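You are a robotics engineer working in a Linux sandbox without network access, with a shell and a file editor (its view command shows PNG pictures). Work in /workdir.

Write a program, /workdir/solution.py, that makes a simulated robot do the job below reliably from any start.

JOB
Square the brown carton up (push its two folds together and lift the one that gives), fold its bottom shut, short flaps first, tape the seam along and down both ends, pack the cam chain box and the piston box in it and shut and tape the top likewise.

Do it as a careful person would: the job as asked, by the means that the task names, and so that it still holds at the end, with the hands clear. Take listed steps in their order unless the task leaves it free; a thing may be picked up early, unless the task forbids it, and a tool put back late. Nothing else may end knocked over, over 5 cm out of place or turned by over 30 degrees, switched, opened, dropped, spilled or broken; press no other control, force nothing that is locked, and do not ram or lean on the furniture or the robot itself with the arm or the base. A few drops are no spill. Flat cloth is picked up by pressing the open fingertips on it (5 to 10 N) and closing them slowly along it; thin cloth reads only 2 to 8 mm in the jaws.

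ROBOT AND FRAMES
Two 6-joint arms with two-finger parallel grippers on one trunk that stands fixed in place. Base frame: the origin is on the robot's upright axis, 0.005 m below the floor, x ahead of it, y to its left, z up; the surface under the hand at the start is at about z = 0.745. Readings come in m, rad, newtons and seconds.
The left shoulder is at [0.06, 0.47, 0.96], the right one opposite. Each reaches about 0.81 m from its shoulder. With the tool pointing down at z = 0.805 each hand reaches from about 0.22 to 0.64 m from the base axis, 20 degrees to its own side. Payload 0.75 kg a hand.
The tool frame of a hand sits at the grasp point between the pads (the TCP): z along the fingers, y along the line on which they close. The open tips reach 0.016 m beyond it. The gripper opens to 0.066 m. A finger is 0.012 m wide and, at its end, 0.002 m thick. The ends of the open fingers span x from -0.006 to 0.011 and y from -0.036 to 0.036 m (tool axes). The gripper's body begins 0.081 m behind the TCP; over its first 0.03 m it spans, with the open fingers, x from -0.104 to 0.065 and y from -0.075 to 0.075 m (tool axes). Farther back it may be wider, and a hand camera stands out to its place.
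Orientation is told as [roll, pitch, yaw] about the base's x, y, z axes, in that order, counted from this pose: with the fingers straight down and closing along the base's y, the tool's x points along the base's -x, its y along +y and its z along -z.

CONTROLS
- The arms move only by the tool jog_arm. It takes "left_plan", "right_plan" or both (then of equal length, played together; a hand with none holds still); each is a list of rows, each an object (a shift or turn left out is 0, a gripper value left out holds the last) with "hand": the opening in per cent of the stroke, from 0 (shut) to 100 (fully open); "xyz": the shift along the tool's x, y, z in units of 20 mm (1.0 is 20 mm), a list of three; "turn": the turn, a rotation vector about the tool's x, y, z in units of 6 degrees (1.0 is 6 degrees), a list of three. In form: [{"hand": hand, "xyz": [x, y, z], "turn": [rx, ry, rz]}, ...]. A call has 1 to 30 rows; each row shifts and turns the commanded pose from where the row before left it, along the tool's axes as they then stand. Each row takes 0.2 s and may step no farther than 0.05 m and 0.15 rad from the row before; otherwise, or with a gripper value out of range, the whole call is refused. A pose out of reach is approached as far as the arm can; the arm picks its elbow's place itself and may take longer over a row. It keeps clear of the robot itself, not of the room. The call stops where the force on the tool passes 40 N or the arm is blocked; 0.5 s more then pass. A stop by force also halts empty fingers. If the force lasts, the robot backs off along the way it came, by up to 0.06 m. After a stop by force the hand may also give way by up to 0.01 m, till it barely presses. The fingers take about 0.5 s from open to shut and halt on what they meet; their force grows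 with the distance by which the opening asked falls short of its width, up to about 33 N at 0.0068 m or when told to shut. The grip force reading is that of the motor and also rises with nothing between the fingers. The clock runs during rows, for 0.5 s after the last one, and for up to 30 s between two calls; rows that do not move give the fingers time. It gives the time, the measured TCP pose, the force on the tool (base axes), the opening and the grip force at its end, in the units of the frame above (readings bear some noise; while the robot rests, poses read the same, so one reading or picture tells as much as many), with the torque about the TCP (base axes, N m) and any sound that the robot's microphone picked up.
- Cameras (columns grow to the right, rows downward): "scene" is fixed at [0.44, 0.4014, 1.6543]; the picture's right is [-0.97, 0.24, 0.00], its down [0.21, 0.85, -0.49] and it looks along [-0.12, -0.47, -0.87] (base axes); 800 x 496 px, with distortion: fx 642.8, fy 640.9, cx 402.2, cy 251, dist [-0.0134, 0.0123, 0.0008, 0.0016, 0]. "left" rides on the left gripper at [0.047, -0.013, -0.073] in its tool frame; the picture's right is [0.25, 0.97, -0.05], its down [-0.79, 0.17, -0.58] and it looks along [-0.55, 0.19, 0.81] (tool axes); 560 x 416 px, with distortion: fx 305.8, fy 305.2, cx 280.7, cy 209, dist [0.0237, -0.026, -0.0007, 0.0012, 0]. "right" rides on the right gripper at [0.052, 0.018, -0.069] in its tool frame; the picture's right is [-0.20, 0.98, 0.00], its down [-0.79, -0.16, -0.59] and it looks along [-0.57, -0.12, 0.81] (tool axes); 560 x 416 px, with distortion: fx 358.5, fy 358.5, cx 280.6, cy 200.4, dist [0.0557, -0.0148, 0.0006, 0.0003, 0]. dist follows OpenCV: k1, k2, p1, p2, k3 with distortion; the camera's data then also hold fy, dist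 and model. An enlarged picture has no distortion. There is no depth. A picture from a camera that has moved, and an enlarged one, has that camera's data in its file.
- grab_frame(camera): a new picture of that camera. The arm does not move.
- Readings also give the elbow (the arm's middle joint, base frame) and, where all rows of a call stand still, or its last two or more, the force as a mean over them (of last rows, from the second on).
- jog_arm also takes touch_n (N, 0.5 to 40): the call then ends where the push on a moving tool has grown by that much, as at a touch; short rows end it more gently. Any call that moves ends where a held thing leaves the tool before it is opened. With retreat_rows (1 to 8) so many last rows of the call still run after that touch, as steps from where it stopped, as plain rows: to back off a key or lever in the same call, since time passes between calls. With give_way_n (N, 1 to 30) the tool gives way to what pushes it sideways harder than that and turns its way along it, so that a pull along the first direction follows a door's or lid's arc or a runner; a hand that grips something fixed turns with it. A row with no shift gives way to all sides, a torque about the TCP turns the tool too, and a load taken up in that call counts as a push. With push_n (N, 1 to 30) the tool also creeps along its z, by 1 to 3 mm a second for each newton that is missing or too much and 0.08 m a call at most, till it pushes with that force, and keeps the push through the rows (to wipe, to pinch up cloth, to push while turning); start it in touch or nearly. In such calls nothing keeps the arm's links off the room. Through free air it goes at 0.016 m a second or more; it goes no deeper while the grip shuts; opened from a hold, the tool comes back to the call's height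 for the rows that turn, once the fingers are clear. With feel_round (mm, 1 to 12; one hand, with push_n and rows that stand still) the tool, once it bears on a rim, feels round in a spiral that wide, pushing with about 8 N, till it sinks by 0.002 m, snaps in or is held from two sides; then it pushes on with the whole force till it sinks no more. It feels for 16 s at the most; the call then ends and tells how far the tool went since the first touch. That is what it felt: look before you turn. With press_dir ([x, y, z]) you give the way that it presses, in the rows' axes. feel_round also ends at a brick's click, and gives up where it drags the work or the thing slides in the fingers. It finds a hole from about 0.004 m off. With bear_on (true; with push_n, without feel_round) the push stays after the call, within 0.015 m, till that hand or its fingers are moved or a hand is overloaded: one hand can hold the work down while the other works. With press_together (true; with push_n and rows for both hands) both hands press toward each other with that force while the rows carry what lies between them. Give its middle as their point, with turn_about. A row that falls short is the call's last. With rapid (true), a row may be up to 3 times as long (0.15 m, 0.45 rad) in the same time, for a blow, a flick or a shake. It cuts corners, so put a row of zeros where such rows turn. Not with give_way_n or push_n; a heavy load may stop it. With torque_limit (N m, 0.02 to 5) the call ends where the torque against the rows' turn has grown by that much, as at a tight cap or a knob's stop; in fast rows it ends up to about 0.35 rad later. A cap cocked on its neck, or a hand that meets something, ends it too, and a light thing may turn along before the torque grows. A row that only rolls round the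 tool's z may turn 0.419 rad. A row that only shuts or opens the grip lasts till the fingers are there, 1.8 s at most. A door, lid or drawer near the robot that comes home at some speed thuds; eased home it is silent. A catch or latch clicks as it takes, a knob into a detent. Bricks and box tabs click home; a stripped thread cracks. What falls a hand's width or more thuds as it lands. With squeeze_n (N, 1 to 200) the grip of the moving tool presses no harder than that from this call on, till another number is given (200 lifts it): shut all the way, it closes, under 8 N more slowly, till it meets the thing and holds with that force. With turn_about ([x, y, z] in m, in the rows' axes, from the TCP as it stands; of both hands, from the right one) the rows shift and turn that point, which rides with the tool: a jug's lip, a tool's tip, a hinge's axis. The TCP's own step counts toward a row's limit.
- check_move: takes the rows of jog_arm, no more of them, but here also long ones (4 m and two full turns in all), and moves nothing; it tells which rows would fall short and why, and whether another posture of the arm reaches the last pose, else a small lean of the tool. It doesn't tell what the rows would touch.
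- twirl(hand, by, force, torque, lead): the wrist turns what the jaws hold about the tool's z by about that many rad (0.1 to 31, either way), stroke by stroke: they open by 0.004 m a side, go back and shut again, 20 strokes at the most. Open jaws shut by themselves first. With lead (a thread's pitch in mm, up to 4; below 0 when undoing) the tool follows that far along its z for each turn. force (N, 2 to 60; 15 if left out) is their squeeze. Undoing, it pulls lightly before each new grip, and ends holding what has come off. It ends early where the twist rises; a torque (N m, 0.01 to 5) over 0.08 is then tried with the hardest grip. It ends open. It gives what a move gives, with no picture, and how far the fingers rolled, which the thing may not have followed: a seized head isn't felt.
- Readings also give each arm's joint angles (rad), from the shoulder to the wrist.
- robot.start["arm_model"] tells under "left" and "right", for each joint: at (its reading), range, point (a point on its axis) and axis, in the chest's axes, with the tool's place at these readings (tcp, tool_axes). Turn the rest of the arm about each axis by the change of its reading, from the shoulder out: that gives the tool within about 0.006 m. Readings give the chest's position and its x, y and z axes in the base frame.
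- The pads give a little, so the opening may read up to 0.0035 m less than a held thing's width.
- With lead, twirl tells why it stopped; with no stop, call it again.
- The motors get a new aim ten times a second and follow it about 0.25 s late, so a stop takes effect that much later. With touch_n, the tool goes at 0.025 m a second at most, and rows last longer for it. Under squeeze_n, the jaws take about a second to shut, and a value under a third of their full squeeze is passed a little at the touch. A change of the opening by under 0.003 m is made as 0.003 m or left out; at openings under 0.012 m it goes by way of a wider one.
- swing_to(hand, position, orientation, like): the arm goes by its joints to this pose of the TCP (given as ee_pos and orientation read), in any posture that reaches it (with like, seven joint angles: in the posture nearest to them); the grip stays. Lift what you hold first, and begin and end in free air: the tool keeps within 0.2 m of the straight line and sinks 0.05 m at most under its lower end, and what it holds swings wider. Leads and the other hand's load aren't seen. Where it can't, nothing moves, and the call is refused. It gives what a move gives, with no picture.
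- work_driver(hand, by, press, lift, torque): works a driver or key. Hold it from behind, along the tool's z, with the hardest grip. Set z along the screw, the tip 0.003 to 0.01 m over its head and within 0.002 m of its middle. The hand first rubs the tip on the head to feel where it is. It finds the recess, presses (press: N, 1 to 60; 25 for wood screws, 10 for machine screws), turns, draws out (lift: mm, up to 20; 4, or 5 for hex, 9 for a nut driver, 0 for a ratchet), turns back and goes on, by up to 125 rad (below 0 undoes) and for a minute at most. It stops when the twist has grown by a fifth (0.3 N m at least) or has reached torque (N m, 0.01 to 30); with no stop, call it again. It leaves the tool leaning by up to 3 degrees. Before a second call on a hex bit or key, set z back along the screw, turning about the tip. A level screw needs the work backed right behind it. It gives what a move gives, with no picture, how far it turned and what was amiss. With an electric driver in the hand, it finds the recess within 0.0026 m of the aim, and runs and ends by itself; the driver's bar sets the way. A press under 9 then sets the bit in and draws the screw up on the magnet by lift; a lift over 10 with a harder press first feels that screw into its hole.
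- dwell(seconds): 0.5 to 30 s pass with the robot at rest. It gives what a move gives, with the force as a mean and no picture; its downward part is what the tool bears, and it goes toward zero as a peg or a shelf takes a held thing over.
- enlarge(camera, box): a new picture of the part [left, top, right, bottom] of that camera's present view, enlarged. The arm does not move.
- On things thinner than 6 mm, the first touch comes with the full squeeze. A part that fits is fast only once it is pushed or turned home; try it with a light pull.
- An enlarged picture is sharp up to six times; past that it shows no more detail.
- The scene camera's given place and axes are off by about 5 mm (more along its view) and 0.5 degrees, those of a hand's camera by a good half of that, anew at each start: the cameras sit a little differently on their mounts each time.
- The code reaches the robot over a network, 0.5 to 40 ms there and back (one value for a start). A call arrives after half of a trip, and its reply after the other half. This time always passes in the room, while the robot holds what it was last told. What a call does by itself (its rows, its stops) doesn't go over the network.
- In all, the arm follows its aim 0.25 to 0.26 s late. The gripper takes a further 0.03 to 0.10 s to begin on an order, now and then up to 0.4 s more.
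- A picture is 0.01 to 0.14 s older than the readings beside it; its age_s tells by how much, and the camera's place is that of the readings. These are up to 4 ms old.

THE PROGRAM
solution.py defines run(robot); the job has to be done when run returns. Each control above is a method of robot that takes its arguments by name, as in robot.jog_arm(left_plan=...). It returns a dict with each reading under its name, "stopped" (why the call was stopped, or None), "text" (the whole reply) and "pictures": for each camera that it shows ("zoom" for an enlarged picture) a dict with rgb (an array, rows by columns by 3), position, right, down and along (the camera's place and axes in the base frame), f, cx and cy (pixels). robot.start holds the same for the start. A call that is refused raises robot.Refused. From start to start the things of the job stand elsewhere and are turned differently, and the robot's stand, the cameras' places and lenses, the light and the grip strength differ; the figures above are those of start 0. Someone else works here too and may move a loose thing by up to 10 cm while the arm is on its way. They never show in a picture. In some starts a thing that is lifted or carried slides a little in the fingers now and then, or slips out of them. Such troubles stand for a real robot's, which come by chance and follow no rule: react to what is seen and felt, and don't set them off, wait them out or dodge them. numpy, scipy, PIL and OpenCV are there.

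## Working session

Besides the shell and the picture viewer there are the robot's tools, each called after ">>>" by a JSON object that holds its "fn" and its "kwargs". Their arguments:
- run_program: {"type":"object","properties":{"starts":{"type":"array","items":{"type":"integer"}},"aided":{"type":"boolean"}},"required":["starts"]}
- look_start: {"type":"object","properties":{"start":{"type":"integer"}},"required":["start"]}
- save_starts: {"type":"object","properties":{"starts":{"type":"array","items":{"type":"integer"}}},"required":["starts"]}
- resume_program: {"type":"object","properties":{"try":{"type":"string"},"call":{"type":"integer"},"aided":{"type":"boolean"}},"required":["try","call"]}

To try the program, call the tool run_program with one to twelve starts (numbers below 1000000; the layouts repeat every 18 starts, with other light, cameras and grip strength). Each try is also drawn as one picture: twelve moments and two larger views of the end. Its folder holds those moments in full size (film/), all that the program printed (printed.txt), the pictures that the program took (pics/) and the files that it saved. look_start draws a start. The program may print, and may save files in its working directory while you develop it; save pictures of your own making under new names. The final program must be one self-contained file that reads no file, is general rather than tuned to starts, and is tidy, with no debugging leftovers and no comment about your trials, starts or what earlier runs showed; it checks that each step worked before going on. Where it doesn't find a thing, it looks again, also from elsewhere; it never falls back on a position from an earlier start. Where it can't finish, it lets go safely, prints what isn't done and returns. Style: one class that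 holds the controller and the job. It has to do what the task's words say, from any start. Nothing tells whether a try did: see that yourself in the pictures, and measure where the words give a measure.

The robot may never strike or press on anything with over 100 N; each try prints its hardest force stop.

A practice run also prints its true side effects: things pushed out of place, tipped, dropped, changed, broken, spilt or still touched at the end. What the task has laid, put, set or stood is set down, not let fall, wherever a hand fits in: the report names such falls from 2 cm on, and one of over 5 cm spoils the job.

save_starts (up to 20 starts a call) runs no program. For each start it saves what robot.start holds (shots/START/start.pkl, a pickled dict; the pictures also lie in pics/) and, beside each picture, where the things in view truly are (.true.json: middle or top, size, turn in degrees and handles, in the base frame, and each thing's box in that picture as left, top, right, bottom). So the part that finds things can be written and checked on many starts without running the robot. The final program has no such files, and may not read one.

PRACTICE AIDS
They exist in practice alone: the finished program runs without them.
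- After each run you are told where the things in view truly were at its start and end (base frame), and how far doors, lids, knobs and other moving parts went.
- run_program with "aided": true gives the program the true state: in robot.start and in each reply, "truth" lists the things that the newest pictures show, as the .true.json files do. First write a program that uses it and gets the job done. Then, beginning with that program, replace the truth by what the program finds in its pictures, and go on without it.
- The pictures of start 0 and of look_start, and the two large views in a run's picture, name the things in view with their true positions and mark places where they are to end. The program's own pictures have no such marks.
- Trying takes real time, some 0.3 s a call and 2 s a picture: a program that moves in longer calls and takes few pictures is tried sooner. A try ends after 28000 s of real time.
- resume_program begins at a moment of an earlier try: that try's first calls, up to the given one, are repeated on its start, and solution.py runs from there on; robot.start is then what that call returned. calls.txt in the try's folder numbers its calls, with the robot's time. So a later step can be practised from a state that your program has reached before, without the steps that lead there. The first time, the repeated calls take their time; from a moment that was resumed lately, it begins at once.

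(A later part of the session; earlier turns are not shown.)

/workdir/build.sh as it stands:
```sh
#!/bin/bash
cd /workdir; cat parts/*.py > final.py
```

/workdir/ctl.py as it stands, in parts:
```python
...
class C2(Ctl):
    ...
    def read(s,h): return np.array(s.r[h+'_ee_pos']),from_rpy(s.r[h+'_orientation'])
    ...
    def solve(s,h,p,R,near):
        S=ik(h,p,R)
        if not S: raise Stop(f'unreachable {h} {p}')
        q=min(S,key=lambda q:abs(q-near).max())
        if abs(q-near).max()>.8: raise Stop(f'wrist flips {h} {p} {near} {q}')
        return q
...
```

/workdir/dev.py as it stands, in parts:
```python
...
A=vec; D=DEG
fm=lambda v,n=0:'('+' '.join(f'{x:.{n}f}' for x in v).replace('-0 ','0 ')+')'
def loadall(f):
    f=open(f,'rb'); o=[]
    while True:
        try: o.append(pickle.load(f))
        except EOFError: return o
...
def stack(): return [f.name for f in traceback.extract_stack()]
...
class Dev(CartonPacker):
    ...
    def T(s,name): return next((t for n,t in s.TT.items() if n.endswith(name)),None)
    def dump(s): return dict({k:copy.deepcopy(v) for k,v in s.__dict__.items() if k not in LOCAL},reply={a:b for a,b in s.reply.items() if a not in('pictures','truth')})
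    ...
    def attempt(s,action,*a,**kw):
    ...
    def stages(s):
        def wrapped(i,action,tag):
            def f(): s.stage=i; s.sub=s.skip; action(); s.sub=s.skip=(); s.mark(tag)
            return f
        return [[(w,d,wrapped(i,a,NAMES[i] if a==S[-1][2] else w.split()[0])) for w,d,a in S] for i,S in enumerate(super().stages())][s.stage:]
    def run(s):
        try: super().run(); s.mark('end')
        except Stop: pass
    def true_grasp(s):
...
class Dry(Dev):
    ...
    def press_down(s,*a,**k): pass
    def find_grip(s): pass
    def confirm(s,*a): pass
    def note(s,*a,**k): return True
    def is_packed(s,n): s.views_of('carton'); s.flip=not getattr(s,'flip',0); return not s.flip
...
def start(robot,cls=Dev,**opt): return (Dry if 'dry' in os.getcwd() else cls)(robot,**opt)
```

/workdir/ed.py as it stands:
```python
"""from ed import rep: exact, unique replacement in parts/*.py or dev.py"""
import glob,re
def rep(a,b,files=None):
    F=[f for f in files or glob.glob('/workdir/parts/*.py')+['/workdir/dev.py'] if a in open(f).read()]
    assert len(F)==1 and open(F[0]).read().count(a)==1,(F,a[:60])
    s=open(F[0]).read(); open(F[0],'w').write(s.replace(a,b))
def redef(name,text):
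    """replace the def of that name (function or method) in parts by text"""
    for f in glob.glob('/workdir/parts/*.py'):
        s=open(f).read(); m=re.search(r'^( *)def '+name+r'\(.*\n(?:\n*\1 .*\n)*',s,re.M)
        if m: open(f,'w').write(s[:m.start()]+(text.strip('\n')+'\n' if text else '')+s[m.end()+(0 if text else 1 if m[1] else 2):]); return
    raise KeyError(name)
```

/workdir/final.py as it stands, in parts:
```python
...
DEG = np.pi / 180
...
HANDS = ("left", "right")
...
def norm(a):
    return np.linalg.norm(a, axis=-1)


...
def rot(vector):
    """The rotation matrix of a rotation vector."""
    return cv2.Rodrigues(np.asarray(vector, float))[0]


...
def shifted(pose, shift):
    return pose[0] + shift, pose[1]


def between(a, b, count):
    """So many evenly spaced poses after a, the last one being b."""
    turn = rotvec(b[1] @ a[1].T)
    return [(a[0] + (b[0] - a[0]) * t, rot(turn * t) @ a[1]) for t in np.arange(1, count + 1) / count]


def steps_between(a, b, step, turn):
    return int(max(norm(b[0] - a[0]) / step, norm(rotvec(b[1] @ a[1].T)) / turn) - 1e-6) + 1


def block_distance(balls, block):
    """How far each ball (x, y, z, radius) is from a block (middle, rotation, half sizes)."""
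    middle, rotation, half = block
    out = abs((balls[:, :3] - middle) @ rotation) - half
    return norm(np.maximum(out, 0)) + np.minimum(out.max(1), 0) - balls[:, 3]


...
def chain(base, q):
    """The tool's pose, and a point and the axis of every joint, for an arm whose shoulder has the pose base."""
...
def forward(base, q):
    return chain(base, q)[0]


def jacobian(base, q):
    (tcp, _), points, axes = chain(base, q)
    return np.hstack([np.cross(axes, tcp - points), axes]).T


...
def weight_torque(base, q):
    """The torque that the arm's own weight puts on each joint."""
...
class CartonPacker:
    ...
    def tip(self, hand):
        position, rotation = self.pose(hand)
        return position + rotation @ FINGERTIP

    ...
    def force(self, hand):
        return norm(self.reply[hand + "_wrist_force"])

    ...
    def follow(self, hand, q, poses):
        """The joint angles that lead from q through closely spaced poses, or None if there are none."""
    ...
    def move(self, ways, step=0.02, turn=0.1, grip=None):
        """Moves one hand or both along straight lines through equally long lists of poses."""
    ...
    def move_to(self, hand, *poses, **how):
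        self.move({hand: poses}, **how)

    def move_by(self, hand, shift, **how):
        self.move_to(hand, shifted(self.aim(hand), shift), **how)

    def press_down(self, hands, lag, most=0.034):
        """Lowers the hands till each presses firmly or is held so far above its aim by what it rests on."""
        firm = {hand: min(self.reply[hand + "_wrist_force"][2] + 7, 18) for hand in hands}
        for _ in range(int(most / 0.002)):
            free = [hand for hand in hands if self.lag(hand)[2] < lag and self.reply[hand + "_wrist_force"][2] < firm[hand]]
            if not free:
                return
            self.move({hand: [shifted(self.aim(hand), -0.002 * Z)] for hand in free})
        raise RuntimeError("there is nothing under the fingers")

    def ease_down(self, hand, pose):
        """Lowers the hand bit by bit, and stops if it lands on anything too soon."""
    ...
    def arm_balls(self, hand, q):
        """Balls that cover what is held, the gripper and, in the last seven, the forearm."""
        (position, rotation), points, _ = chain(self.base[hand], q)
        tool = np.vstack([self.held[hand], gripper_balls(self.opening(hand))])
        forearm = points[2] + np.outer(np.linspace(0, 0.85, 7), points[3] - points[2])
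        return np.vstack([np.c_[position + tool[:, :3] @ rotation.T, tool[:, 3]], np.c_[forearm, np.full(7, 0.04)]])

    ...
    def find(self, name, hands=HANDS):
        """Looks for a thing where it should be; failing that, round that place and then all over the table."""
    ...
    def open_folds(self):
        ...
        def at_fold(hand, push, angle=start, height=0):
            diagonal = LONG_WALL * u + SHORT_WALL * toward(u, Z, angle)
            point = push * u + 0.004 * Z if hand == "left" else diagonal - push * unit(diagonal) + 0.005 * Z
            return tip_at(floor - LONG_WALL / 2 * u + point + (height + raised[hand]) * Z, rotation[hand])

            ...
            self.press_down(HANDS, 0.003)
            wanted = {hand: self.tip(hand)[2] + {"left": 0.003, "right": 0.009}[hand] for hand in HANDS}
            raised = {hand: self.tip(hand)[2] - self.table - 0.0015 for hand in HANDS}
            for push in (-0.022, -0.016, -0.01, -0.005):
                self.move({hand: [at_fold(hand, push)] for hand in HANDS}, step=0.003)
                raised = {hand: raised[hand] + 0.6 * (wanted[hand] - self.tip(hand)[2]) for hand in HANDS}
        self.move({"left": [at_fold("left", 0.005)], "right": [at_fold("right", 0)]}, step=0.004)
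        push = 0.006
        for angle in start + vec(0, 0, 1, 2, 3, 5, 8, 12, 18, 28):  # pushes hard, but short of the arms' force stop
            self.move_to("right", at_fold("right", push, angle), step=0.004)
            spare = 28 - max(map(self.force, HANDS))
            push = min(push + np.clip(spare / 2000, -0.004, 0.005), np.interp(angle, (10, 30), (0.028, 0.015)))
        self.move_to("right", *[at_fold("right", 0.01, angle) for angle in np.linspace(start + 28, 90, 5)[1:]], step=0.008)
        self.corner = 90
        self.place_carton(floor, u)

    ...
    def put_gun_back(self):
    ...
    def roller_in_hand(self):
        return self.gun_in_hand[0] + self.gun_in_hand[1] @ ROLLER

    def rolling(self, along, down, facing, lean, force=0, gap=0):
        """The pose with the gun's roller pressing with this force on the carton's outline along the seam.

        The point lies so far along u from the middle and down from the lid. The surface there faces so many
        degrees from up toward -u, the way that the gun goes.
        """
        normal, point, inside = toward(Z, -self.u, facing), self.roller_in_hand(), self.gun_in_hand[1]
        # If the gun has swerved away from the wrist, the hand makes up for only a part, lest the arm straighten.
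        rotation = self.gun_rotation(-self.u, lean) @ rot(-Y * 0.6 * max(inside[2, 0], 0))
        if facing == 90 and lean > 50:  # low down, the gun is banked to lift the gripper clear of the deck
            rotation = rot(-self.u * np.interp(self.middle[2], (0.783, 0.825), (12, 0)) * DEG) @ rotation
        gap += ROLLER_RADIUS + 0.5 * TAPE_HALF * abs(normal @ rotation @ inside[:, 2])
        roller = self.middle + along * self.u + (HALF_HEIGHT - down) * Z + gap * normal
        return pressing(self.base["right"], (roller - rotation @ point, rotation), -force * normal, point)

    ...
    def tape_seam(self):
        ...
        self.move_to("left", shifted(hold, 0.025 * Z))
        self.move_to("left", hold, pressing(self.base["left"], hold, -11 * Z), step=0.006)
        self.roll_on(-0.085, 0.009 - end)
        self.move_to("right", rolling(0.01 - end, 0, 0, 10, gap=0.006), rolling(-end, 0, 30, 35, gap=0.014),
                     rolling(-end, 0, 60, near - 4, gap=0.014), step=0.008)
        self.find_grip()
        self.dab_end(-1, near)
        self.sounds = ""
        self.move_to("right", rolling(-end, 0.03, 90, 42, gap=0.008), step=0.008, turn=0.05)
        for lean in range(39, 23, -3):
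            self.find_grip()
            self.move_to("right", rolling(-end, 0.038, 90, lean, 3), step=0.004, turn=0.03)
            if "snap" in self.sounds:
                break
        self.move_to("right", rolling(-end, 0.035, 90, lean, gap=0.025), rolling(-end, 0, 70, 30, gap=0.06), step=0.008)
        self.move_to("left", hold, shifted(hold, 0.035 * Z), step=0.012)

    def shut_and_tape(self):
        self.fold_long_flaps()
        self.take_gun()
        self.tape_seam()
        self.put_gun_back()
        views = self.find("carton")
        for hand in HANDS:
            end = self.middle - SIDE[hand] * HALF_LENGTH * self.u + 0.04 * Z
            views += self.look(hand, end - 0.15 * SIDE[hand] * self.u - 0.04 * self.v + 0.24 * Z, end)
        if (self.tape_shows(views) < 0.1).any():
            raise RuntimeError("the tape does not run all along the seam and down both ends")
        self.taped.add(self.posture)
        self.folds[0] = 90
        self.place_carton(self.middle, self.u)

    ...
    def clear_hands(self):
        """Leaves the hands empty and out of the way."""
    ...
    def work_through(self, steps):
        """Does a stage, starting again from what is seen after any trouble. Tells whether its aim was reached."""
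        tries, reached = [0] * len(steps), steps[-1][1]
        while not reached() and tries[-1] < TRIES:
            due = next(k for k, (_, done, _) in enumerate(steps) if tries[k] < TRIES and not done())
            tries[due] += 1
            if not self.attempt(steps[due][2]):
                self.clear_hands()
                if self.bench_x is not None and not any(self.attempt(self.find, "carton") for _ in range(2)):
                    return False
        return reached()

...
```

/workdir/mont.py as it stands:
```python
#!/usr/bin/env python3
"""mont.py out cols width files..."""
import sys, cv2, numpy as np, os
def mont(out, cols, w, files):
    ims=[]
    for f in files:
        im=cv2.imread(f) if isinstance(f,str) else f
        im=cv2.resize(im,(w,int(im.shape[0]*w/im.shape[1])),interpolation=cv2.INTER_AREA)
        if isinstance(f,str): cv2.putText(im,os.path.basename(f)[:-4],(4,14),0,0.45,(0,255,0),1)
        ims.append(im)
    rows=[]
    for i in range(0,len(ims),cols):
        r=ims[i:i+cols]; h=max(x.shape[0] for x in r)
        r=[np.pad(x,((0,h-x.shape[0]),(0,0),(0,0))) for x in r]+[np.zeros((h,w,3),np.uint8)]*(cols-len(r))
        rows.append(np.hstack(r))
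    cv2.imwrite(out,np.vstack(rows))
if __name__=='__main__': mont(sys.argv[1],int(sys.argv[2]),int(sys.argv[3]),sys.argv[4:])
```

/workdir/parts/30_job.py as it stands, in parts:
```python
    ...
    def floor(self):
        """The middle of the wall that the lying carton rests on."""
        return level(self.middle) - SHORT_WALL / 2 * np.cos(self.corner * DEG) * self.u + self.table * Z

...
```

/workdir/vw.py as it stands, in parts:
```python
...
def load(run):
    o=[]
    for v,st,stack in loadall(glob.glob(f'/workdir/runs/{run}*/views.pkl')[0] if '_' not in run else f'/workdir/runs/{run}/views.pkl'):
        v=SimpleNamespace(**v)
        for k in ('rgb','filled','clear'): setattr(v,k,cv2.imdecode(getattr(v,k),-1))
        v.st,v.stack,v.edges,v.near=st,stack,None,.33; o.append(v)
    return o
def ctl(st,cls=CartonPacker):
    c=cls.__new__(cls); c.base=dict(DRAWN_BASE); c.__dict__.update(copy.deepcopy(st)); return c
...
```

View /workdir/view/a.png

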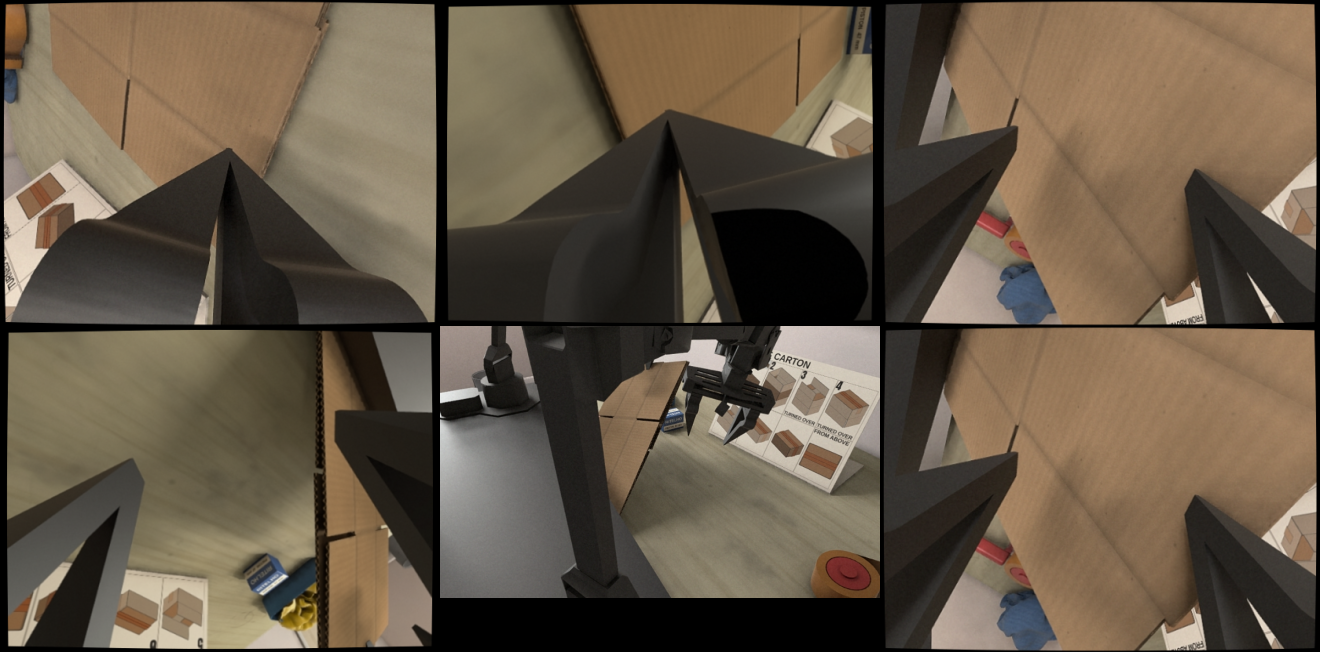

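```bash
cd /workdir
python3 - <<'E'
from ed import *
redef('press_down','''    def press_down(self, hands, lag, most=0.034):
        """Lowers the hands till each presses firmly or is held back by so much by what it rests on."""
        firm = {hand: min(self.reply[hand + "_wrist_force"][2] + 7, 18) for hand in hands}
        held = {hand: self.lag(hand)[2] + lag for hand in hands}
        for _ in range(int(most / 0.002)):
            free = [hand for hand in hands if self.lag(hand)[2] < held[hand] and self.reply[hand + "_wrist_force"][2] < firm[hand]]
            if not free:
                return
            self.move({hand: [shifted(self.aim(hand), -0.002 * Z)] for hand in free})
        raise RuntimeError("there is nothing under the fingers")
''')
rep('''        for angle in start + vec(0, 0, 1, 2, 3, 5, 8, 12, 18, 28):  # pushes hard, but short of the arms' force stop
            self.move_to("right", at_fold("right", push, angle), step=0.004)
''','''        for angle in start + vec(0, 0, 1, 2, 3, 5, 8, 12, 18, 25, 32):  # pushes hard, but short of the arms' force stop
            self.move_to("right", at_fold("right", push, angle), step=0.004)
            if abs(norm(self.tip("right") - self.tip("left") - LONG_WALL * u) - SHORT_WALL + 0.002) > 0.011:
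                self.move_to("right", *[at_fold("right", 0, back) for back in np.linspace(angle, start, 3)], step=0.005)
                self.move({hand: [at_fold(hand, -0.03)] for hand in HANDS}, step=0.005)
                raise RuntimeError("the folds do not give")
''')
rep('np.linspace(start + 28, 90, 5)','np.linspace(start + 32, 90, 5)')
E
grep -v "^MARK s\|^MARK pl" runs/087_start56/log.txt | cut -c1-900 | grep -A2 FAIL;  grep -A2 FAIL runs/087_start57/log.txt | cut -c1-900; grep survey runs/087_start5[67]/log.txt | grep -o "x3.*"
```

```text
FAIL ['shut_and_tape:1703', 'tape_seam:1691', 'play:643']  89(171 5 26)d0s5 92(137 4 -48)d1s6r 86(138 2 -27)d2s7r 85(138 0 -10)d2s7r 79(129 -2 25)d1s7 85(108 -2 11)d1s6r 86(-148 0 11)d1s6rrrrrrrrrr 83(-137 1 -14)d-1s6 83(-136 -12 -28)rE(-3 0 12) 86(-135 -17 -42) 90(-137 3 -49)d-5s5r    l(0 0 0)(-4 5 -2)N r(1 0 0)(1 -9 -4)N  
Trouble: a move was stopped (stopped in row 4 (right hand): the force on the tool passed its limit at 40 N (the readings are from after the stop); the commanded pose is now the measured one).
MARK fold_long_flaps @1552.3@   car81 car33 car58 car69 car81(-1 0 1 -0)(92 90 90 90 90) car69 car77 car43 car56 car54 car77(-2 -1 1 -0)(93 90 90 90 90) snap 
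FAIL ['shut_and_tape:1703', 'tape_seam:1691', 'play:643']  88(171 4 25)d0s8 88(138 4 -48)d1s9r 86(138 4 -29)d1s9r 88(137 2 -10)d1s9r 83(133 1 26)d1s9 88(108 -1 13)d0s8r 72(-147 4 17)d0s7rrrrrrrrr 71(-137 -2 -13)d-1s7 78(-136 -5 -25)d-2s5r 83(-136 11 -43)d-2s5r    l(0 0 0)(-7 5 -2)N r(0 0 0)(0 4 -7)N  
Trouble: a move was stopped (stopped in row 5 (right hand): the force on the tool passed its limit at 40 N (the readings are from after the stop); the commanded pose is now the measured one).
MARK fold_long_flaps @1552.7@   car86 car40 car55 car67 car86(-1 0 1 0)(93 90 90 90 90) car69 car71 car39 car53 car60 car71(-2 1 1 -0)(93 90 90 90 90) snap 
x375 z740 17s  
x395 z736 17s  
```

```bash
cd /workdir; cat > t_force.py <<'E'
from vw import *
def pred(c,h,q0,q):
    dq=q-q0; (tcp,R),pts,ax=chain(c.base[h],q); G=weight_torque(c.base[h],q)+jacobian(c.base[h],q).T@A(0,0,-9.81*c.load[h][0],0,0,0)
    tau=np.clip(dq/.001,-1,1)*(A(.4,1.3,1.25,.1,.3,.1)+.19*abs(G))*(1-.22*np.sign(dq*G))
    return norm(np.linalg.solve(np.hstack([np.cross(ax,pts[3]-pts),ax])[:3,:3],tau[:3])),norm(pts[3]-pts[0]),G[1]
def states(run):
    f=f'/tmp/near_{run}.pkl'
    if not os.path.exists(f):
        S=[(st,stack) for v,st,stack in loadall(f'/workdir/runs/{run}/views.pkl') if 'dab' in stack and v['camera']=='right' and st['posture']=='top up']
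        S=[st for st,_ in S if (forward(st['base']['right'],st['goal']['right'])[0]-st['middle'])@st['u']<0]
        i=next((i for i in range(len(S)-1) if S[i+1]['reply']['time_s']>S[i]['reply']['time_s']+60),-1)
        pickle.dump(S[i] if S else None,open(f,'wb'))
    return pickle.load(open(f,'rb'))
def path(c,poses,step=.008,turn=.05):
    P=[poses[0]]
    for p in poses[1:]: P+=between(P[-1],p,steps_between(P[-1],p,step,turn))
    return c.follow('right',c.goal['right'],P)
if __name__=='__main__':
  for run in sys.argv[1:]:
    st=states(run)
    if not st: continue
    c=ctl(st); near=np.interp(c.middle[2],(0.783,0.83),(64,73)); e=HALF_LENGTH
    Q=path(c,[shifted(c.rolling(-e,.049,90,near,gap=.008),-c.miss),c.rolling(-e,.03,90,42,gap=.008)])
    print(run,f'x{c.bench_x:.3f} z{c.table:.3f}',fm(c.miss*1e3),' '.join(f'{F:.0f}' for F,r,G in (pred(c,'right',a,b) for a,b in zip(Q,Q[1:]))),fm([pred(c,'right',q,q)[1]*1e3 for q in (Q[0],Q[4],Q[-1])]),fm((Q[4]-Q[3])*1e3),fm(Q[4]/D))
E
python3 t_force.py $(ls runs | grep "^087") 
```

```text
087_start54 x0.340 z0.746 (1 1 -1) 24 23 23 22 22 21 21 21 20 20 20 19 19 (523 504 466) (-3 -22 29 -13 -3 45) (97 47 79 77 -65 -114)
087_start56 x0.375 z0.740 (-4 -3 -5) 24 23 23 22 22 21 21 20 20 20 20 19 (525 502 462) (-3 -23 33 -23 -6 55) (91 45 79 74 -55 -116)
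087_start57 x0.395 z0.736 (-5 -4 -5) 23 23 22 22 21 21 20 20 20 19 19 19 (518 496 457) (-3 -22 32 -23 -9 55) (89 45 81 69 -54 -109)
087_start58 x0.385 z0.740 (1 1 -0) 22 22 21 21 21 20 20 20 19 19 19 19 (509 488 453) (-4 -21 28 -22 -6 52) (90 44 84 68 -54 -108)
087_start59 x0.395 z0.742 (1 1 -4) 23 22 22 21 21 21 20 20 20 20 19 19 19 (511 492 456) (-4 -20 26 -19 -5 48) (90 44 83 67 -54 -108)
087_start61 x0.395 z0.746 (1 1 -3) 23 23 22 22 21 21 21 20 20 20 20 19 19 (515 496 460) (-5 -21 26 -18 -4 48) (88 45 81 67 -53 -110)
087_start62 x0.395 z0.749 (1 1 -1) 22 22 21 21 21 20 20 20 20 19 19 19 19 (506 488 452) (-5 -21 25 -15 -2 45) (90 44 84 67 -55 -108)
087_start63 x0.395 z0.741 (-1 -1 -5) 23 23 22 22 21 21 21 20 20 20 19 19 (518 497 461) (-4 -22 29 -21 -6 53) (89 44 81 69 -54 -109)
087_start64 x0.340 z0.736 (2 1 -5) 23 23 22 22 21 21 20 20 20 19 19 19 (518 496 459) (-3 -21 30 -21 -7 52) (95 45 81 76 -60 -116)
087_start67 x0.395 z0.743 (0 0 -2) 24 23 23 22 22 21 21 21 20 20 20 20 19 (520 501 464) (-4 -21 27 -16 -4 47) (90 46 80 70 -56 -110)
087_start69 x0.395 z0.730 (-1 -1 -4) 24 23 23 22 22 21 21 20 20 20 19 19 (523 500 460) (-3 -21 33 -29 -9 59) (89 44 80 74 -52 -112)
```

```bash
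cd /workdir; python3 - <<'E'
from t_force import *
for run in sorted(os.listdir('runs')):
    if not run.startswith(('087','086')): continue
    st=states(run)
    if not st: continue
    c=ctl(st); near=np.interp(c.middle[2],(0.783,0.83),(64,73)); e=HALF_LENGTH
    Q=path(c,[shifted(c.rolling(-e,.049,90,near,gap=.008),-c.miss),c.rolling(-e,.03,90,42,gap=.008)])
    print(run,fm([pred(c,'right',q,q)[2] for q in Q[:7:2]],1),'deck',fm([block_distance(c.arm_balls('right',q),DECK).min()*1e3 for q in Q[:7:2]]),[block_distance(c.arm_balls('right',q),DECK).argmin() for q in Q[:1]],fm(c.reply['right_wrist_force']),c.reply['right_grip_force'],fm(c.lag('right')*1e3))
E
grep -n "^[0-9]* 14[5-9][0-9]" runs/087_start56/calls.txt | grep -B8 -A3 swing | head -40
```

```text
086_start39 (10.1 9.9 9.7 9.5) deck (14 24 34 45) [np.int64(40)] (-4 8 -1) 33.2 (-9 2 1)
086_start40 (10.3 10.1 9.9 9.7) deck (13 24 36 47) [np.int64(40)] (-2 10 0) 33.3 (-8 3 1)
086_start42 (10.1 9.9 9.7 9.5) deck (21 31 42 53) [np.int64(40)] (-5 9 1) 29.0 (-11 3 2)
086_start43 (10.3 10.2 10.0 9.8) deck (17 29 40 52) [np.int64(40)] (-3 10 1) 29.5 (-10 4 4)
086_start45 (9.9 9.7 9.5 9.3) deck (11 20 30 40) [np.int64(40)] (-4 2 0) 30.9 (-11 3 1)
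086_start47 (10.2 10.0 9.8 9.6) deck (17 26 35 45) [np.int64(40)] (-4 8 0) 22.8 (-8 4 1)
086_start48 (10.2 10.0 9.8 9.6) deck (20 31 41 52) [np.int64(40)] (-4 8 0) 33.1 (-11 2 2)
086_start50 (10.3 10.1 9.9 9.8) deck (11 22 34 46) [np.int64(40)] (-3 8 1) 33.0 (-11 3 3)
086_start52 (10.4 10.2 10.1 9.9) deck (10 21 32 44) [np.int64(40)] (-4 5 1) 33.0 (-11 3 3)
086_start53 (10.3 10.1 9.9 9.7) deck (21 30 40 50) [np.int64(40)] (-5 11 0) 32.8 (-11 3 3)
086_start55 (10.2 10.0 9.8 9.6) deck (21 32 42 53) [np.int64(40)] (-4 9 0) 23.3 (-10 5 3)
086_start8 (10.1 9.9 9.8 9.6) deck (14 25 36 48) [np.int64(40)] (-4 5 2) 31.4 (-9 4 3)
087_start54 (10.2 10.0 9.9 9.7) deck (9 13 16 20) [np.int64(40)] (-4 8 -0) 33.0 (-8 3 4)
087_start56 (10.4 10.2 9.9 9.7) deck (17 28 38 49) [np.int64(40)] (-3 0 2) 24.5 (-11 3 3)
087_start57 (10.3 10.1 9.9 9.7) deck (14 24 34 45) [np.int64(40)] (-3 -2 2) 32.9 (-10 3 4)
087_start58 (10.2 10.0 9.8 9.6) deck (9 21 32 44) [np.int64(40)] (-5 6 1) 32.3 (-9 5 6)
087_start59 (10.2 10.0 9.8 9.7) deck (14 25 36 47) [np.int64(40)] (-2 6 2) 31.5 (-8 4 4)
087_start61 (10.3 10.1 9.9 9.8) deck (13 24 35 46) [np.int64(40)] (-3 6 2) 33.3 (-7 6 4)
087_start62 (10.1 9.9 9.8 9.6) deck (10 22 34 46) [np.int64(40)] (-5 8 -1) 33.5 (-10 5 4)
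087_start63 (10.3 10.1 9.9 9.7) deck (14 25 36 48) [np.int64(40)] (-3 8 1) 32.7 (-10 3 2)
087_start64 (10.2 10.0 9.8 9.6) deck (14 18 21 24) [np.int64(40)] (-3 6 1) 25.8 (-8 4 7)
087_start67 (10.3 10.1 10.0 9.8) deck (9 20 32 43) [np.int64(40)] (-2 2 2) 33.2 (-8 3 5)
087_start69 (10.3 10.1 9.9 9.7) deck (19 28 38 47) [np.int64(40)] (-4 9 0) 33.4 (-9 4 2)
731:731 1454.0 s jog_arm
732:732 1457.0 s jog_arm
733:733 1458.3 s jog_arm
734:734 1461.1 s jog_arm
735:735 1462.7 s swing_to
736:736 1467.7 s jog_arm
737:737 1474.2 s jog_arm
738:738 1475.2 s jog_arm
--
740:740 1477.3 s grab_frame
741:741 1482.7 s jog_arm
742:742 1483.7 s dwell
743:743 1483.8 s grab_frame
744:744 1483.8 s grab_frame
745:745 1491.3 s jog_arm
746:746 1493.5 s jog_arm
747:747 1497.2 s jog_arm
748:748 1498.9 s swing_to
```

```bash
cd /workdir; python3 - <<'E'
from t_force import *
for run in ('087_start56','087_start57','087_start54','086_start52'):
    c=ctl(states(run)); near=np.interp(c.middle[2],(0.783,0.83),(64,73)); e=HALF_LENGTH
    def G(p): 
        q=c.follow('right',c.goal['right'],[p])[0]; return f"{pred(c,'right',q,q)[2]:.2f}/{block_distance(c.arm_balls('right',q),DECK).min()*1e3:.0f}"
    p=c.rolling(-e,.049,90,near,gap=.008); pt=c.roller_in_hand()
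    def turned(p,d): R=p[1]@rot(Y*d*D); return p[0]+p[1]@pt-R@pt,R
    print(run,f'near {near:.0f} sw {c.gun_in_hand[1][2,0]/D:.0f} pry {c.gun_in_hand[1][1,0]/D:.0f}',G(shifted(p,-c.miss)),'nomiss',G(p),'in3',G(turned(p,3)),'lean-2',G(c.rolling(-e,.049,90,near-2,gap=.008)),'y-5',G(shifted(p,-.005*Y)),'gap3',G(c.rolling(-e,.049,90,near,gap=.003)),'d12',G(c.rolling(-e,.012,90,near,gap=.008)))
E
```

```text
087_start56 near 66 sw 4 pry 4 10.37/17 nomiss 10.32/12 in3 10.53/12 lean-2 10.26/19 y-5 10.23/12 gap3 10.25/12 d12 10.23/49
087_start57 near 65 sw 5 pry 2 10.32/14 nomiss 10.25/9 in3 10.46/9 lean-2 10.20/15 y-5 10.16/9 gap3 10.19/9 d12 10.15/46
087_start54 near 67 sw 6 pry 2 10.22/9 nomiss 10.24/8 in3 10.43/9 lean-2 10.18/12 y-5 10.15/8 gap3 10.16/8 d12 10.15/31
086_start52 near 67 sw -2 pry 2 10.39/10 nomiss 10.38/5 in3 10.57/6 lean-2 10.33/11 y-5 10.29/5 gap3 10.32/5 d12 10.29/42
```

```bash
cd /workdir; python3 - <<'E'
import re,glob
for f in sorted(glob.glob('runs/08[2-7]*/log.txt')):
    L=[l for l in open(f) if l.startswith('MARK tape_seam')]
    o=[]
    for l in L:
        m=re.findall(r'\d+\((-1[34]\d) (-?\d+) (-\d+)\)(?:d(-?\d+)s(-?\d+))?(r*)',l)
        o.append(' '.join(f"{x[2][1:]}{'s'+x[4] if x[4] else ''}{x[5][:1]}" for x in m[:7]))
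    if any(re.search(r's(9|1\d|2\d)',x) for x in o): print(f.split('/')[1],' | '.join(o))
E
```

```text
086_start53 4s7r 29s6r 50s7r 32s7 | 15s8r 21s8r 45s8r 26s9
```

```bash
cd /workdir; python3 - <<'E'
from ed import *
rep('''        if facing == 90 and lean > 50:  # low down, the gun is banked to lift the gripper clear of the deck
            rotation = rot(-self.u * np.interp(self.middle[2], (0.783, 0.825), (12, 0)) * DEG) @ rotation
''','''        if facing == 90 and lean > 50:  # the wrist is drawn in to spare the shoulder and, low down, lifted clear of the deck
            rotation = rot(-self.u * np.interp(self.middle[2], (0.783, 0.825), (12, 0)) * DEG) @ rotation @ rot(-Y * 3 * DEG)
''')
rep('''rolling(-end, 0.03, 90, 42, gap=0.008), step=0.008, turn=0.05)''','''rolling(-end, 0.03, 90, 42, gap=0.008), step=0.008, turn=0.03)''')
rep('''        self.put_gun_back()
        views = self.find("carton")''','''        if not self.attempt(self.put_gun_back):
            self.clear_hands()
        views = self.find("carton")''')
E
./build.sh; python3 - <<'E'
import re
for n in (56,57):
    t=re.findall(r'MARK take_gun @([\d.]+)@',open(f'/workdir/runs/087_start{n}/log.txt').read())
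    print(n,t,[l.split()[0] for l in open(f'/workdir/runs/087_start{n}/calls.txt') if any(f' {x} s dwell' in l for x in t)])
E
cat > solution.py <<'E'
import sys; sys.path.insert(0,'/workdir')
from dev import *
def run(robot): start(robot,giveup=1,stop='tape_seam').run()
E
cat dry.py | head -50
```

```text
56 ['666.9', '1328.4', '1584.6'] ['324', '648', '788']
57 ['658.0', '1334.7', '1584.9'] ['315', '644', '779']
"""python3 dry.py RUN[:CALL] | stN ... : kinematic dry run of solution.py (reach, path and clearance only) from a mark (default: the first)."""
import sys,os,runpy,shutil
sys.path.insert(0,'/workdir'); os.system('/workdir/build.sh')
from dev import *
out=sys.stdout; PICS=pickle.load(open('/workdir/shots/0/start.pkl','rb'))['pictures']
def dry(state,tag):
    st=state['reply']
    class Robot:
        Refused=ZeroDivisionError; start=dict(st,pictures=PICS); t=st['time_s']; op={h:st[h+'_opening'] for h in HANDS}
        def __getattr__(s,name):
            def f(**kw):
                r=dict(st); s.t+=1; r['time_s']=s.t; r['stopped']=None; r['text']=''; c=s.c; r['pictures']=dict(PICS,zoom=None)
                for h in HANDS:
                    q=c.goal[h]-c.offset[h]; p,R=forward(DRAWN_BASE[h],q); r[h+'_ee_pos']=p.tolist(); r[h+'_orientation']=Rotation.from_matrix(R@TOOL_DOWN).as_euler('xyz').tolist()
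                    r[h+'_joint angles']=np.insert(q*JOINT_SIGN[h],2,0).tolist()
                    for row in kw.get(h+'_plan',[]): s.op[h]=row.get('hand',s.op[h]/.00066)*.00066
                    r[h+'_opening']=s.op[h]
                return r
            return f
    Robot.state=state; w=f'/tmp/dry_start{state["start"]}'; shutil.rmtree(w,ignore_errors=True); os.makedirs(w); os.chdir(w)
    try: runpy.run_path('/workdir/solution.py')['run'](Robot()); print(tag,'ok',';'.join(re.sub(r'@.*LOW','',l[5:]).strip() for l in open('log.txt') if 'LOW' in l),file=out)
    except Exception as e:
        e=e.__cause__ or e; print(tag,'FAILED',repr(e),[f'{f.name}:{f.lineno}' for f in traceback.extract_tb(e.__traceback__) if 'dev.py' not in f.filename],file=out)
    out.flush()
for a in sys.argv[1:]:
    if a[:2]=='st': dry(pickle.load(open(f'/tmp/st_{a[2:]}.pkl','rb')),a); continue
    run,_,call=a.partition(':')
    for d in sorted(glob.glob(f'/workdir/runs/{run}'+'*'*('_' not in run))):
        if not os.path.exists(d+'/marks.pkl'): continue
        M=loadall(d+'/marks.pkl')
        if call: t=[float(l.split()[1]) for l in open(d+'/calls.txt') if l.split()[0]==call][0]; M=[x for x in M if abs(x['reply']['time_s']-t)<.06]
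        dry(M[0],d.split('/')[-1])
```

```bash
cd /workdir; python3 - <<'E'
from ed import *
rep("while not reached() and tries[-1] < TRIES:","while not reached() and tries[-1] < TRIES and not self.carried:")
E
python3 dry.py 087_start56:648 087_start57:644
```

```text
087_start56 ok 
087_start57 ok 
```

>>> {"fn": "resume_program", "kwargs": {"try": "087_start56", "call": 648, "aided": true}}

```text
start 56: the program ran to its end; ended at 1363 s after 14 calls; force stops 0; side effects: none; picture: runs/090_start56/film.png
truly, at the start (base frame, m): brown carton middle [0.295, -0.158, 0.742], turned -87.0 degrees; cam chain box middle [0.333, 0.177, 0.754], turned -95.0 degrees; brown carton inside top [0.251, -0.161, 0.829], turned -87.0 degrees; piston box middle [0.464, 0.18, 0.765], turned -123.0 degrees; brown carton back top flap middle [0.398, -0.323, 0.752], turned to 0.0 degrees (shut 90.0, open 0.0); brown carton back wall middle [0.304, -0.328, 0.752], turned to 178.0 degrees (shut 90.0, open 0.0); brown carton front top flap middle [0.389, -0.153, 0.742], turned to 0.0 degrees (shut 90.0, open 0.0); brown carton left top flap middle [0.383, -0.119, 0.749], turned to 0.0 degrees (shut 90.0, open 0.0); brown carton left wall middle [0.293, -0.123, 0.749], turned to 2.0 degrees (shut 90.0, open 0.0); brown carton back bottom flap middle [0.211, -0.333, 0.752], turned to 0.0 degrees (shut 90.0, open 0.0); brown carton front bottom flap middle [0.202, -0.163, 0.742], turned to 0.0 degrees (shut 90.0, open 0.0); brown carton left bottom flap middle [0.204, -0.128, 0.749], turned to 0.0 degrees (shut 90.0, open 0.0); carton leaflet middle [0.682, -0.118, 0.873], turned -84.0 degrees; red tape gun middle [0.464, -0.524, 0.769], turned 9.0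 degrees
truly, at the end (base frame, m): brown carton middle [0.454, -0.017, 0.793], turned -51.0 degrees; cam chain box middle [0.419, -0.052, 0.761], turned -51.0 degrees; brown carton inside top [0.386, -0.071, 0.748], turned -51.0 degrees; piston box middle [0.361, -0.093, 0.77], turned -52.0 degrees; red tape gun middle [0.465, -0.522, 0.769], turned 8.0 degrees; blue work t-shirt middle [0.533, -0.749, 0.786], its own corners (two of the hem, then the upper outer ends) [[0.485, -0.845, 0.742], [0.505, -0.814, 0.742], [0.567, -0.848, 0.771], [0.553, -0.846, 0.744]], the middle of its top edge [0.558, -0.692, 0.819], 12% lying open
truly, parts that move: brown carton back top flap turns from 90 (shut) to 0 (open) degrees: 0 at the start, -1.9 to 90.3 on the way, 53.4 at the end; brown carton back wall turns from 90 (shut) to 0 (open) degrees: 178 at the start, 51 to 178 on the way, 92.2 at the end; brown carton front top flap turns from 90 (shut) to 0 (open) degrees: 0 at the start, -0.3 to 90.1 on the way, 56.3 at the end; brown carton left top flap turns from 90 (shut) to 0 (open) degrees: 0 at the start, 0 to 153.6 on the way, 93.8 at the end; brown carton left wall turns from 90 (shut) to 0 (open) degrees: 2 at the start, 2 to 129.1 on the way, 87.9 at the end; brown carton back bottom flap turns from 90 (shut) to 0 (open) degrees: 0 at the start, 0 to 90.3 on the way, 90 at the end; brown carton front bottom flap turns from 90 (shut) to 0 (open) degrees: 0 at the start, 0 to 90.3 on the way, 90 at the end; brown carton left bottom flap turns from 90 (shut) to 0 (open) degrees: 0 at the start, 0 to 150.5 on the way, 89.7 at the end
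```

```bash
cd /workdir; cat runs/090_start56/log.txt | cut -c1-700
```

```text
from 087_start56
Not done: shutting and taping the top.
MARK end @1362.6@ t[94 90 56 53]  gun91(-1 1 1 1) gun90  
```

```bash
cd /workdir; python3 - <<'E'
from ed import *
rep("def f(): s.stage=i; s.sub=s.skip; action()","def f(): s.carried.update(s.stash); s.stash={}; s.stage=i; s.sub=s.skip; action()")
rep("""    def run(s):
        try: super().run()""","""    def run(s):
        s.stash,s.carried=s.carried,{}
        try: super().run()""")
E
python3 dry.py 087_start56:648 087_start57:644
```

```text
087_start56 ok tape_seam  r.arm:1 l.arm:0
087_start57 ok tape_seam  r.arm:5 l.arm:4
```

>>> {"fn": "resume_program", "kwargs": {"try": "087_start56", "call": 648, "aided": true}}

```text
start 56: the program ran to its end; ended at 1423 s after 72 calls; force stops 0; side effects: carton gun is still touched; picture: runs/091_start56/film.png
truly, at the start (base frame, m): brown carton middle [0.295, -0.158, 0.742], turned -87.0 degrees; cam chain box middle [0.333, 0.177, 0.754], turned -95.0 degrees; brown carton inside top [0.251, -0.161, 0.829], turned -87.0 degrees; piston box middle [0.464, 0.18, 0.765], turned -123.0 degrees; brown carton back top flap middle [0.398, -0.323, 0.752], turned to 0.0 degrees (shut 90.0, open 0.0); brown carton back wall middle [0.304, -0.328, 0.752], turned to 178.0 degrees (shut 90.0, open 0.0); brown carton front top flap middle [0.389, -0.153, 0.742], turned to 0.0 degrees (shut 90.0, open 0.0); brown carton left top flap middle [0.383, -0.119, 0.749], turned to 0.0 degrees (shut 90.0, open 0.0); brown carton left wall middle [0.293, -0.123, 0.749], turned to 2.0 degrees (shut 90.0, open 0.0); brown carton back bottom flap middle [0.211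, -0.333, 0.752], turned to 0.0 degrees (shut 90.0, open 0.0); brown carton front bottom flap middle [0.202, -0.163, 0.742], turned to 0.0 degrees (shut 90.0, open 0.0); brown carton left bottom flap middle [0.204, -0.128, 0.749], turned to 0.0 degrees (shut 90.0, open 0.0); carton leaflet middle [0.682, -0.118, 0.873], turned -84.0 degrees; red tape gun middle [0.464, -0.524, 0.769], turned 9.0 degrees
truly, at the end (base frame, m): brown carton middle [0.453, -0.017, 0.793], turned -51.0 degrees; brown carton front top flap middle [0.419, -0.044, 0.843], turned to 90.2 degrees (shut 90.0, open 0.0); red tape gun middle [0.247, 0.092, 1.017], turned -46.0 degrees; brown carton right top flap middle [0.436, -0.136, 0.839], turned to 90.2 degrees (shut 90.0, open 0.0); brown carton back top flap middle [0.355, -0.104, 0.843], turned to 90.2 degrees (shut 90.0, open 0.0); brown carton left top flap middle [0.339, -0.012, 0.836], turned to 93.8 degrees (shut 90.0, open 0.0); brown carton right wall middle [0.464, -0.169, 0.793], turned to 87.8 degrees (shut 90.0, open 0.0); brown carton back wall middle [0.322, -0.132, 0.793], turned to 92.2 degrees (shut 90.0, open 0.0); brown carton left wall middle [0.31, 0.02, 0.793], turned to 87.8 degrees (shut 90.0, open 0.0); carton leaflet middle [0.682, -0.118, 0.873], turned -84.0 degrees
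truly, parts that move: brown carton back top flap turns from 90 (shut) to 0 (open) degrees: 0 at the start, 0 to 90.3 on the way, 90.2 at the end; brown carton back wall turns from 90 (shut) to 0 (open) degrees: 178 at the start, 92.1 to 178 on the way, 92.2 at the end; brown carton front top flap turns from 90 (shut) to 0 (open) degrees: 0 at the start, 0 to 90.2 on the way, 90.2 at the end; brown carton left top flap turns from 90 (shut) to 0 (open) degrees: 0 at the start, 0 to 93.8 on the way, 93.8 at the end; brown carton left wall turns from 90 (shut) to 0 (open) degrees: 2 at the start, 2 to 87.9 on the way, 87.8 at the end; brown carton back bottom flap turns from 90 (shut) to 0 (open) degrees: 0 at the start, 0 to 0 on the way, 0 at the end; brown carton front bottom flap turns from 90 (shut) to 0 (open) degrees: 0 at the start, 0 to 0 on the way, 0 at the end; brown carton left bottom flap turns from 90 (shut) to 0 (open) degrees: 0 at the start, 0 to 0 on the way, 0 at the end
```

```bash
cd /workdir; cat runs/091_start56/log.txt | cut -c1-700
```

```text
from 087_start56
MARK tape_seam @1423.3@   gun91(-1 1 1 1) gun90 87(171 5 24) 93(138 6 -51)d2s6 90(137 0 -24)d1s6rr 84(137 -1 -11)d2s7r 81(131 0 25)d1s7 86(107 -4 11)d1s6r 82(-148 1 9)d1s6rrrrrrrrrrr 90(-136 -2 -12)d-1s5 87(-136 0 -36)r 86(-136 -4 -29)r 90(-136 -8 -46)d-6s4r 90(-143 1 -31)d-6s4 snap 
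```

```bash
cd /workdir; sed -i 's/ @ rot(-Y \* 3 \* DEG)/ @ rot(-Y * 0 * DEG)/' parts/30_job.py; python3 dry.py 087_start56:648 087_start57:644;  sed -i 's/ @ rot(-Y \* 0 \* DEG)/ @ rot(-Y * 3 * DEG)/' parts/30_job.py; grep -c "Y \* 3 \* DEG" parts/30_job.py
cat > solution.py <<'E'
import sys; sys.path.insert(0,'/workdir')
from dev import *
class X1(Dev):
    k=0
    def press_down(s,hands,lag,**kw):
        super().press_down(hands,lag,**kw)
        if 'open_folds' in stack():
            s.k+=1
            if s.k==1: s.move_by('left',.010*Z); s.move_by('left',-.002*Z)
            if s.k==2: s.move_by('right',.012*Z); s.move_by('right',-.002*Z)
    def show(s,tag='',hands=HANDS):
        if s.DRY or 'press_down' in stack(): return
        print(' ',tag,' '.join(h[0]+fm((s.tip(h)-s.floor())@np.c_[s.u,Z]*1e3,1)+f'{s.force(h):.0f}N' for h in HANDS),f"{norm(s.tip('right')-s.tip('left')-.24*s.u)*1e3:.0f}")
def run(robot): start(robot,X1,giveup=4,verbose=('open_folds',),stop='square').run()
E
python3 - <<'E'
from ed import *
rep("    def find_grip(s): pass\n","    def find_grip(s): pass\n    def tip(s,h): return super().tip('left')+.408*s.u if h=='right' and sys._getframe(1).f_code.co_name=='open_folds' and 'angle' in sys._getframe(1).f_locals else super().tip(h)\n")
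E
python3 dry.py 087_start60:188 | tail -3
```

```text
087_start56 ok tape_seam  r.arm:1 l.arm:0
087_start57 ok tape_seam  r.arm:5 l.arm:4
1
087_start60 ok 
```

>>> {"fn": "resume_program", "kwargs": {"try": "087_start60", "call": 188, "aided": true}}

```text
start 60: the program ran to its end; ended at 552 s after 135 calls; force stops 0; side effects: none; picture: runs/092_start60/film.png
truly, at the start (base frame, m): brown carton middle [0.392, -0.082, 0.745], turned -64.0 degrees; cam chain box middle [0.279, 0.212, 0.757], turned -91.0 degrees; brown carton inside top [0.352, -0.101, 0.831], turned -64.0 degrees; piston box middle [0.379, 0.214, 0.769], turned 114.0 degrees; brown carton left top flap middle [0.457, -0.011, 0.752], turned to 0.0 degrees (shut 90.0, open 0.0); brown carton left bottom flap middle [0.295, -0.09, 0.752], turned to 0.0 degrees (shut 90.0, open 0.0); brown carton left wall middle [0.376, -0.05, 0.752], turned to 2.0 degrees (shut 90.0, open 0.0); brown carton front bottom flap middle [0.307, -0.123, 0.745], turned to 0.0 degrees (shut 90.0, open 0.0); brown carton front top flap middle [0.476, -0.04, 0.745], turned to 0.0 degrees (shut 90.0, open 0.0); yellow towel middle [0.537, 0.454, 0.775], its own corners [[0.5, 0.445, 0.748], [0.448, 0.373, 0.766], [0.556, 0.338, 0.802], [0.598, 0.571, 0.762]], 26% lying open; blue towel tub middle [0.514, 0.451, 0.771], turned -85.0 degrees; brown carton back bottom flap middle [0.382, -0.276, 0.754], turned to 0.0 degrees (shut 90.0, open 0.0); brown carton back wall middle [0.467, -0.234, 0.754], turned to 178.0 degrees (shut 90.0, open 0.0); brown carton right bottom flap middle [0.401, -0.305, 0.748], turned to -0.0 degrees (shut 90.0, open 0.0); brown carton right wall middle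 [0.482, -0.266, 0.748], turned to 2.0 degrees (shut 90.0, open 0.0); brown carton back top flap middle [0.551, -0.193, 0.754], turned to 0.0 degrees (shut 90.0, open 0.0)
truly, at the end (base frame, m): brown carton middle [0.41, 0.014, 0.745], turned -93.0 degrees; cam chain box middle [0.339, 0.346, 0.757], turned 1.0 degrees; brown carton back bottom flap middle [0.314, -0.016, 0.915], turned to 0.0 degrees (shut 90.0, open 0.0); brown carton back wall middle [0.408, -0.02, 0.915], turned to 101.6 degrees (shut 90.0, open 0.0); brown carton right bottom flap middle [0.314, -0.121, 0.829], turned to -0.0 degrees (shut 90.0, open 0.0); brown carton left wall middle [0.414, 0.118, 0.83], turned to 78.4 degrees (shut 90.0, open 0.0); brown carton left bottom flap middle [0.324, 0.122, 0.83], turned to 0.0 degrees (shut 90.0, open 0.0); brown carton right wall middle [0.403, -0.125, 0.83], turned to 78.4 degrees (shut 90.0, open 0.0); brown carton back top flap middle [0.502, -0.025, 0.915], turned to 0.0 degrees (shut 90.0, open 0.0); brown carton left top flap middle [0.504, 0.114, 0.83], turned to 0.0 degrees (shut 90.0, open 0.0); brown carton right top flap middle [0.493, -0.129, 0.829], turned to 0.0 degrees (shut 90.0, open 0.0); brown carton front bottom flap middle [0.316, 0.018, 0.745], turned to 0.1 degrees (shut 90.0, open 0.0); yellow towel middle [0.537, 0.454, 0.775], its own corners [[0.5, 0.445, 0.748], [0.448, 0.373, 0.766], [0.556, 0.338, 0.802], [0.598, 0.571, 0.762]], 26% lying open; brown carton front top flap middle [0.503, 0.009, 0.745], turned to 0.0 degrees (shut 90.0, open 0.0); blue towel tub middle [0.514, 0.451, 0.771], turned -85.0 degrees
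truly, parts that move: brown carton left top flap turns from 90 (shut) to 0 (open) degrees: 0 at the start, 0 to 0 on the way, 0 at the end; brown carton left bottom flap turns from 90 (shut) to 0 (open) degrees: 0 at the start, 0 to 0 on the way, 0 at the end; brown carton left wall turns from 90 (shut) to 0 (open) degrees: 2 at the start, 2 to 131.5 on the way, 78.4 at the end; brown carton front bottom flap turns from 90 (shut) to 0 (open) degrees: 0 at the start, 0 to 0.1 on the way, 0.1 at the end; brown carton front top flap turns from 90 (shut) to 0 (open) degrees: 0 at the start, 0 to 0 on the way, 0 at the end; brown carton back bottom flap turns from 90 (shut) to 0 (open) degrees: 0 at the start, 0 to 0 on the way, 0 at the end; brown carton back wall turns from 90 (shut) to 0 (open) degrees: 178 at the start, 48.5 to 178 on the way, 101.6 at the end; brown carton right bottom flap turns from 90 (shut) to 0 (open) degrees: -0 at the start, -0 to -0 on the way, -0 at the end
```

```bash
cd /workdir; cat runs/092_start60/log.txt | cut -c1-200
```

```text
from 087_start60
  1396 l(-141.0 6.2)14N r(312.1 12.1)13N 213
  1402 l(-142.9 9.1)13N r(312.3 9.0)18N 215
  1402 l(-134.4 8.4)16N r(305.7 6.5)15N 200
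  1402 l(-128.1 8.8)15N r(299.9 6.7)8N 188
  1402 l(-122.1 7.6)16N r(293.2 11.0)9N 175
  1404 l(-113.8 8.2)15N r(289.8 8.1)15N 164
  1407 l(-113.0 8.5)16N r(285.7 7.1)15N 159
  1407 l(-112.9 8.6)15N r(282.2 7.0)16N 155
  1409 l(-112.9 8.6)14N r(289.1 8.2)18N 162
  1410 l(-147.2 7.2)18N r(317.4 10.2)17N 225
FAIL ['square_up:1436', 'open_folds:1411']  car84 car87(0 0 0 0) car90    l(-147.2 7.2)18N r(317.4 10.2)17N 225
Trouble: the folds do not give.
  1396 l(-142.5 3.7)13N r(312.4 12.3)15N 215
  1402 l(-141.1 3.9)18N r(312.7 18.9)18N 214
  1402 l(-134.7 2.6)16N r(307.2 16.7)14N 202
  1402 l(-128.9 3.6)15N r(299.8 16.1)14N 189
  1402 l(-123.9 3.6)15N r(295.0 16.9)9N 179
  1404 l(-113.9 3.7)15N r(289.7 16.8)10N 164
  1407 l(-113.9 3.6)16N r(283.5 16.9)14N 158
  1407 l(-113.8 3.6)16N r(279.2 17.7)14N 154
  1409 l(-113.8 3.6)15N r(289.6 18.3)18N 164
  1410 l(-148.7 3.9)19N r(318.2 18.9)17N 227
FAIL ['square_up:1436', 'open_folds:1411']  car88 car88 car87 car34 car31 car33(0 0 0 0) car88    l(-148.7 3.9)19N r(318.2 18.9)17N 227
Trouble: the folds do not give.
  1396 l(-142.1 5.1)15N r(312.2 10.7)15N 214
  1402 l(-141.7 3.5)16N r(312.8 7.9)15N 214
  1402 l(-135.2 4.3)14N r(305.3 7.4)6N 201
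  1402 l(-129.6 3.2)14N r(300.8 7.8)14N 191
  1402 l(-123.2 2.7)15N r(295.0 8.1)14N 178
  1404 l(-116.4 3.7)17N r(292.0 7.3)11N 168
  1407 l(-117.0 3.0)17N r(291.1 6.9)19N 168
  1407 l(-118.5 2.6)18N r(289.7 6.7)24N 168
  1407 l(-118.8 2.6)19N r(289.5 7.3)17N 168
  1407 l(-120.2 2.7)20N r(288.0 9.0)20N 168
  1407 l(-121.7 2.8)22N r(286.4 11.7)26N 168
  1407 l(-122.2 2.8)23N r(285.1 17.6)26N 168
  1407 l(-122.8 2.8)23N r(284.0 25.9)27N 168
  1407 l(-123.1 2.8)24N r(281.4 37.7)24N 168
  1407 l(-123.6 2.5)24N r(275.4 56.5)28N 168
  1407 l(-123.7 2.6)21N r(265.6 80.0)20N 168
  1407 l(-123.8 2.4)21N r(255.1 97.2)14N 168
  1414 l(-117.5 0.7)14N r(113.0 172.2)16N 172
MARK open_folds @517.7@ w94  car90 car90 car89 car30 car35 car31(0 0 0 0) car87  
MARK square @552.4@ w78  car95 car28 car24 car96 car96 car69(0 0 0 0)(78 0 0 0 1)  
```

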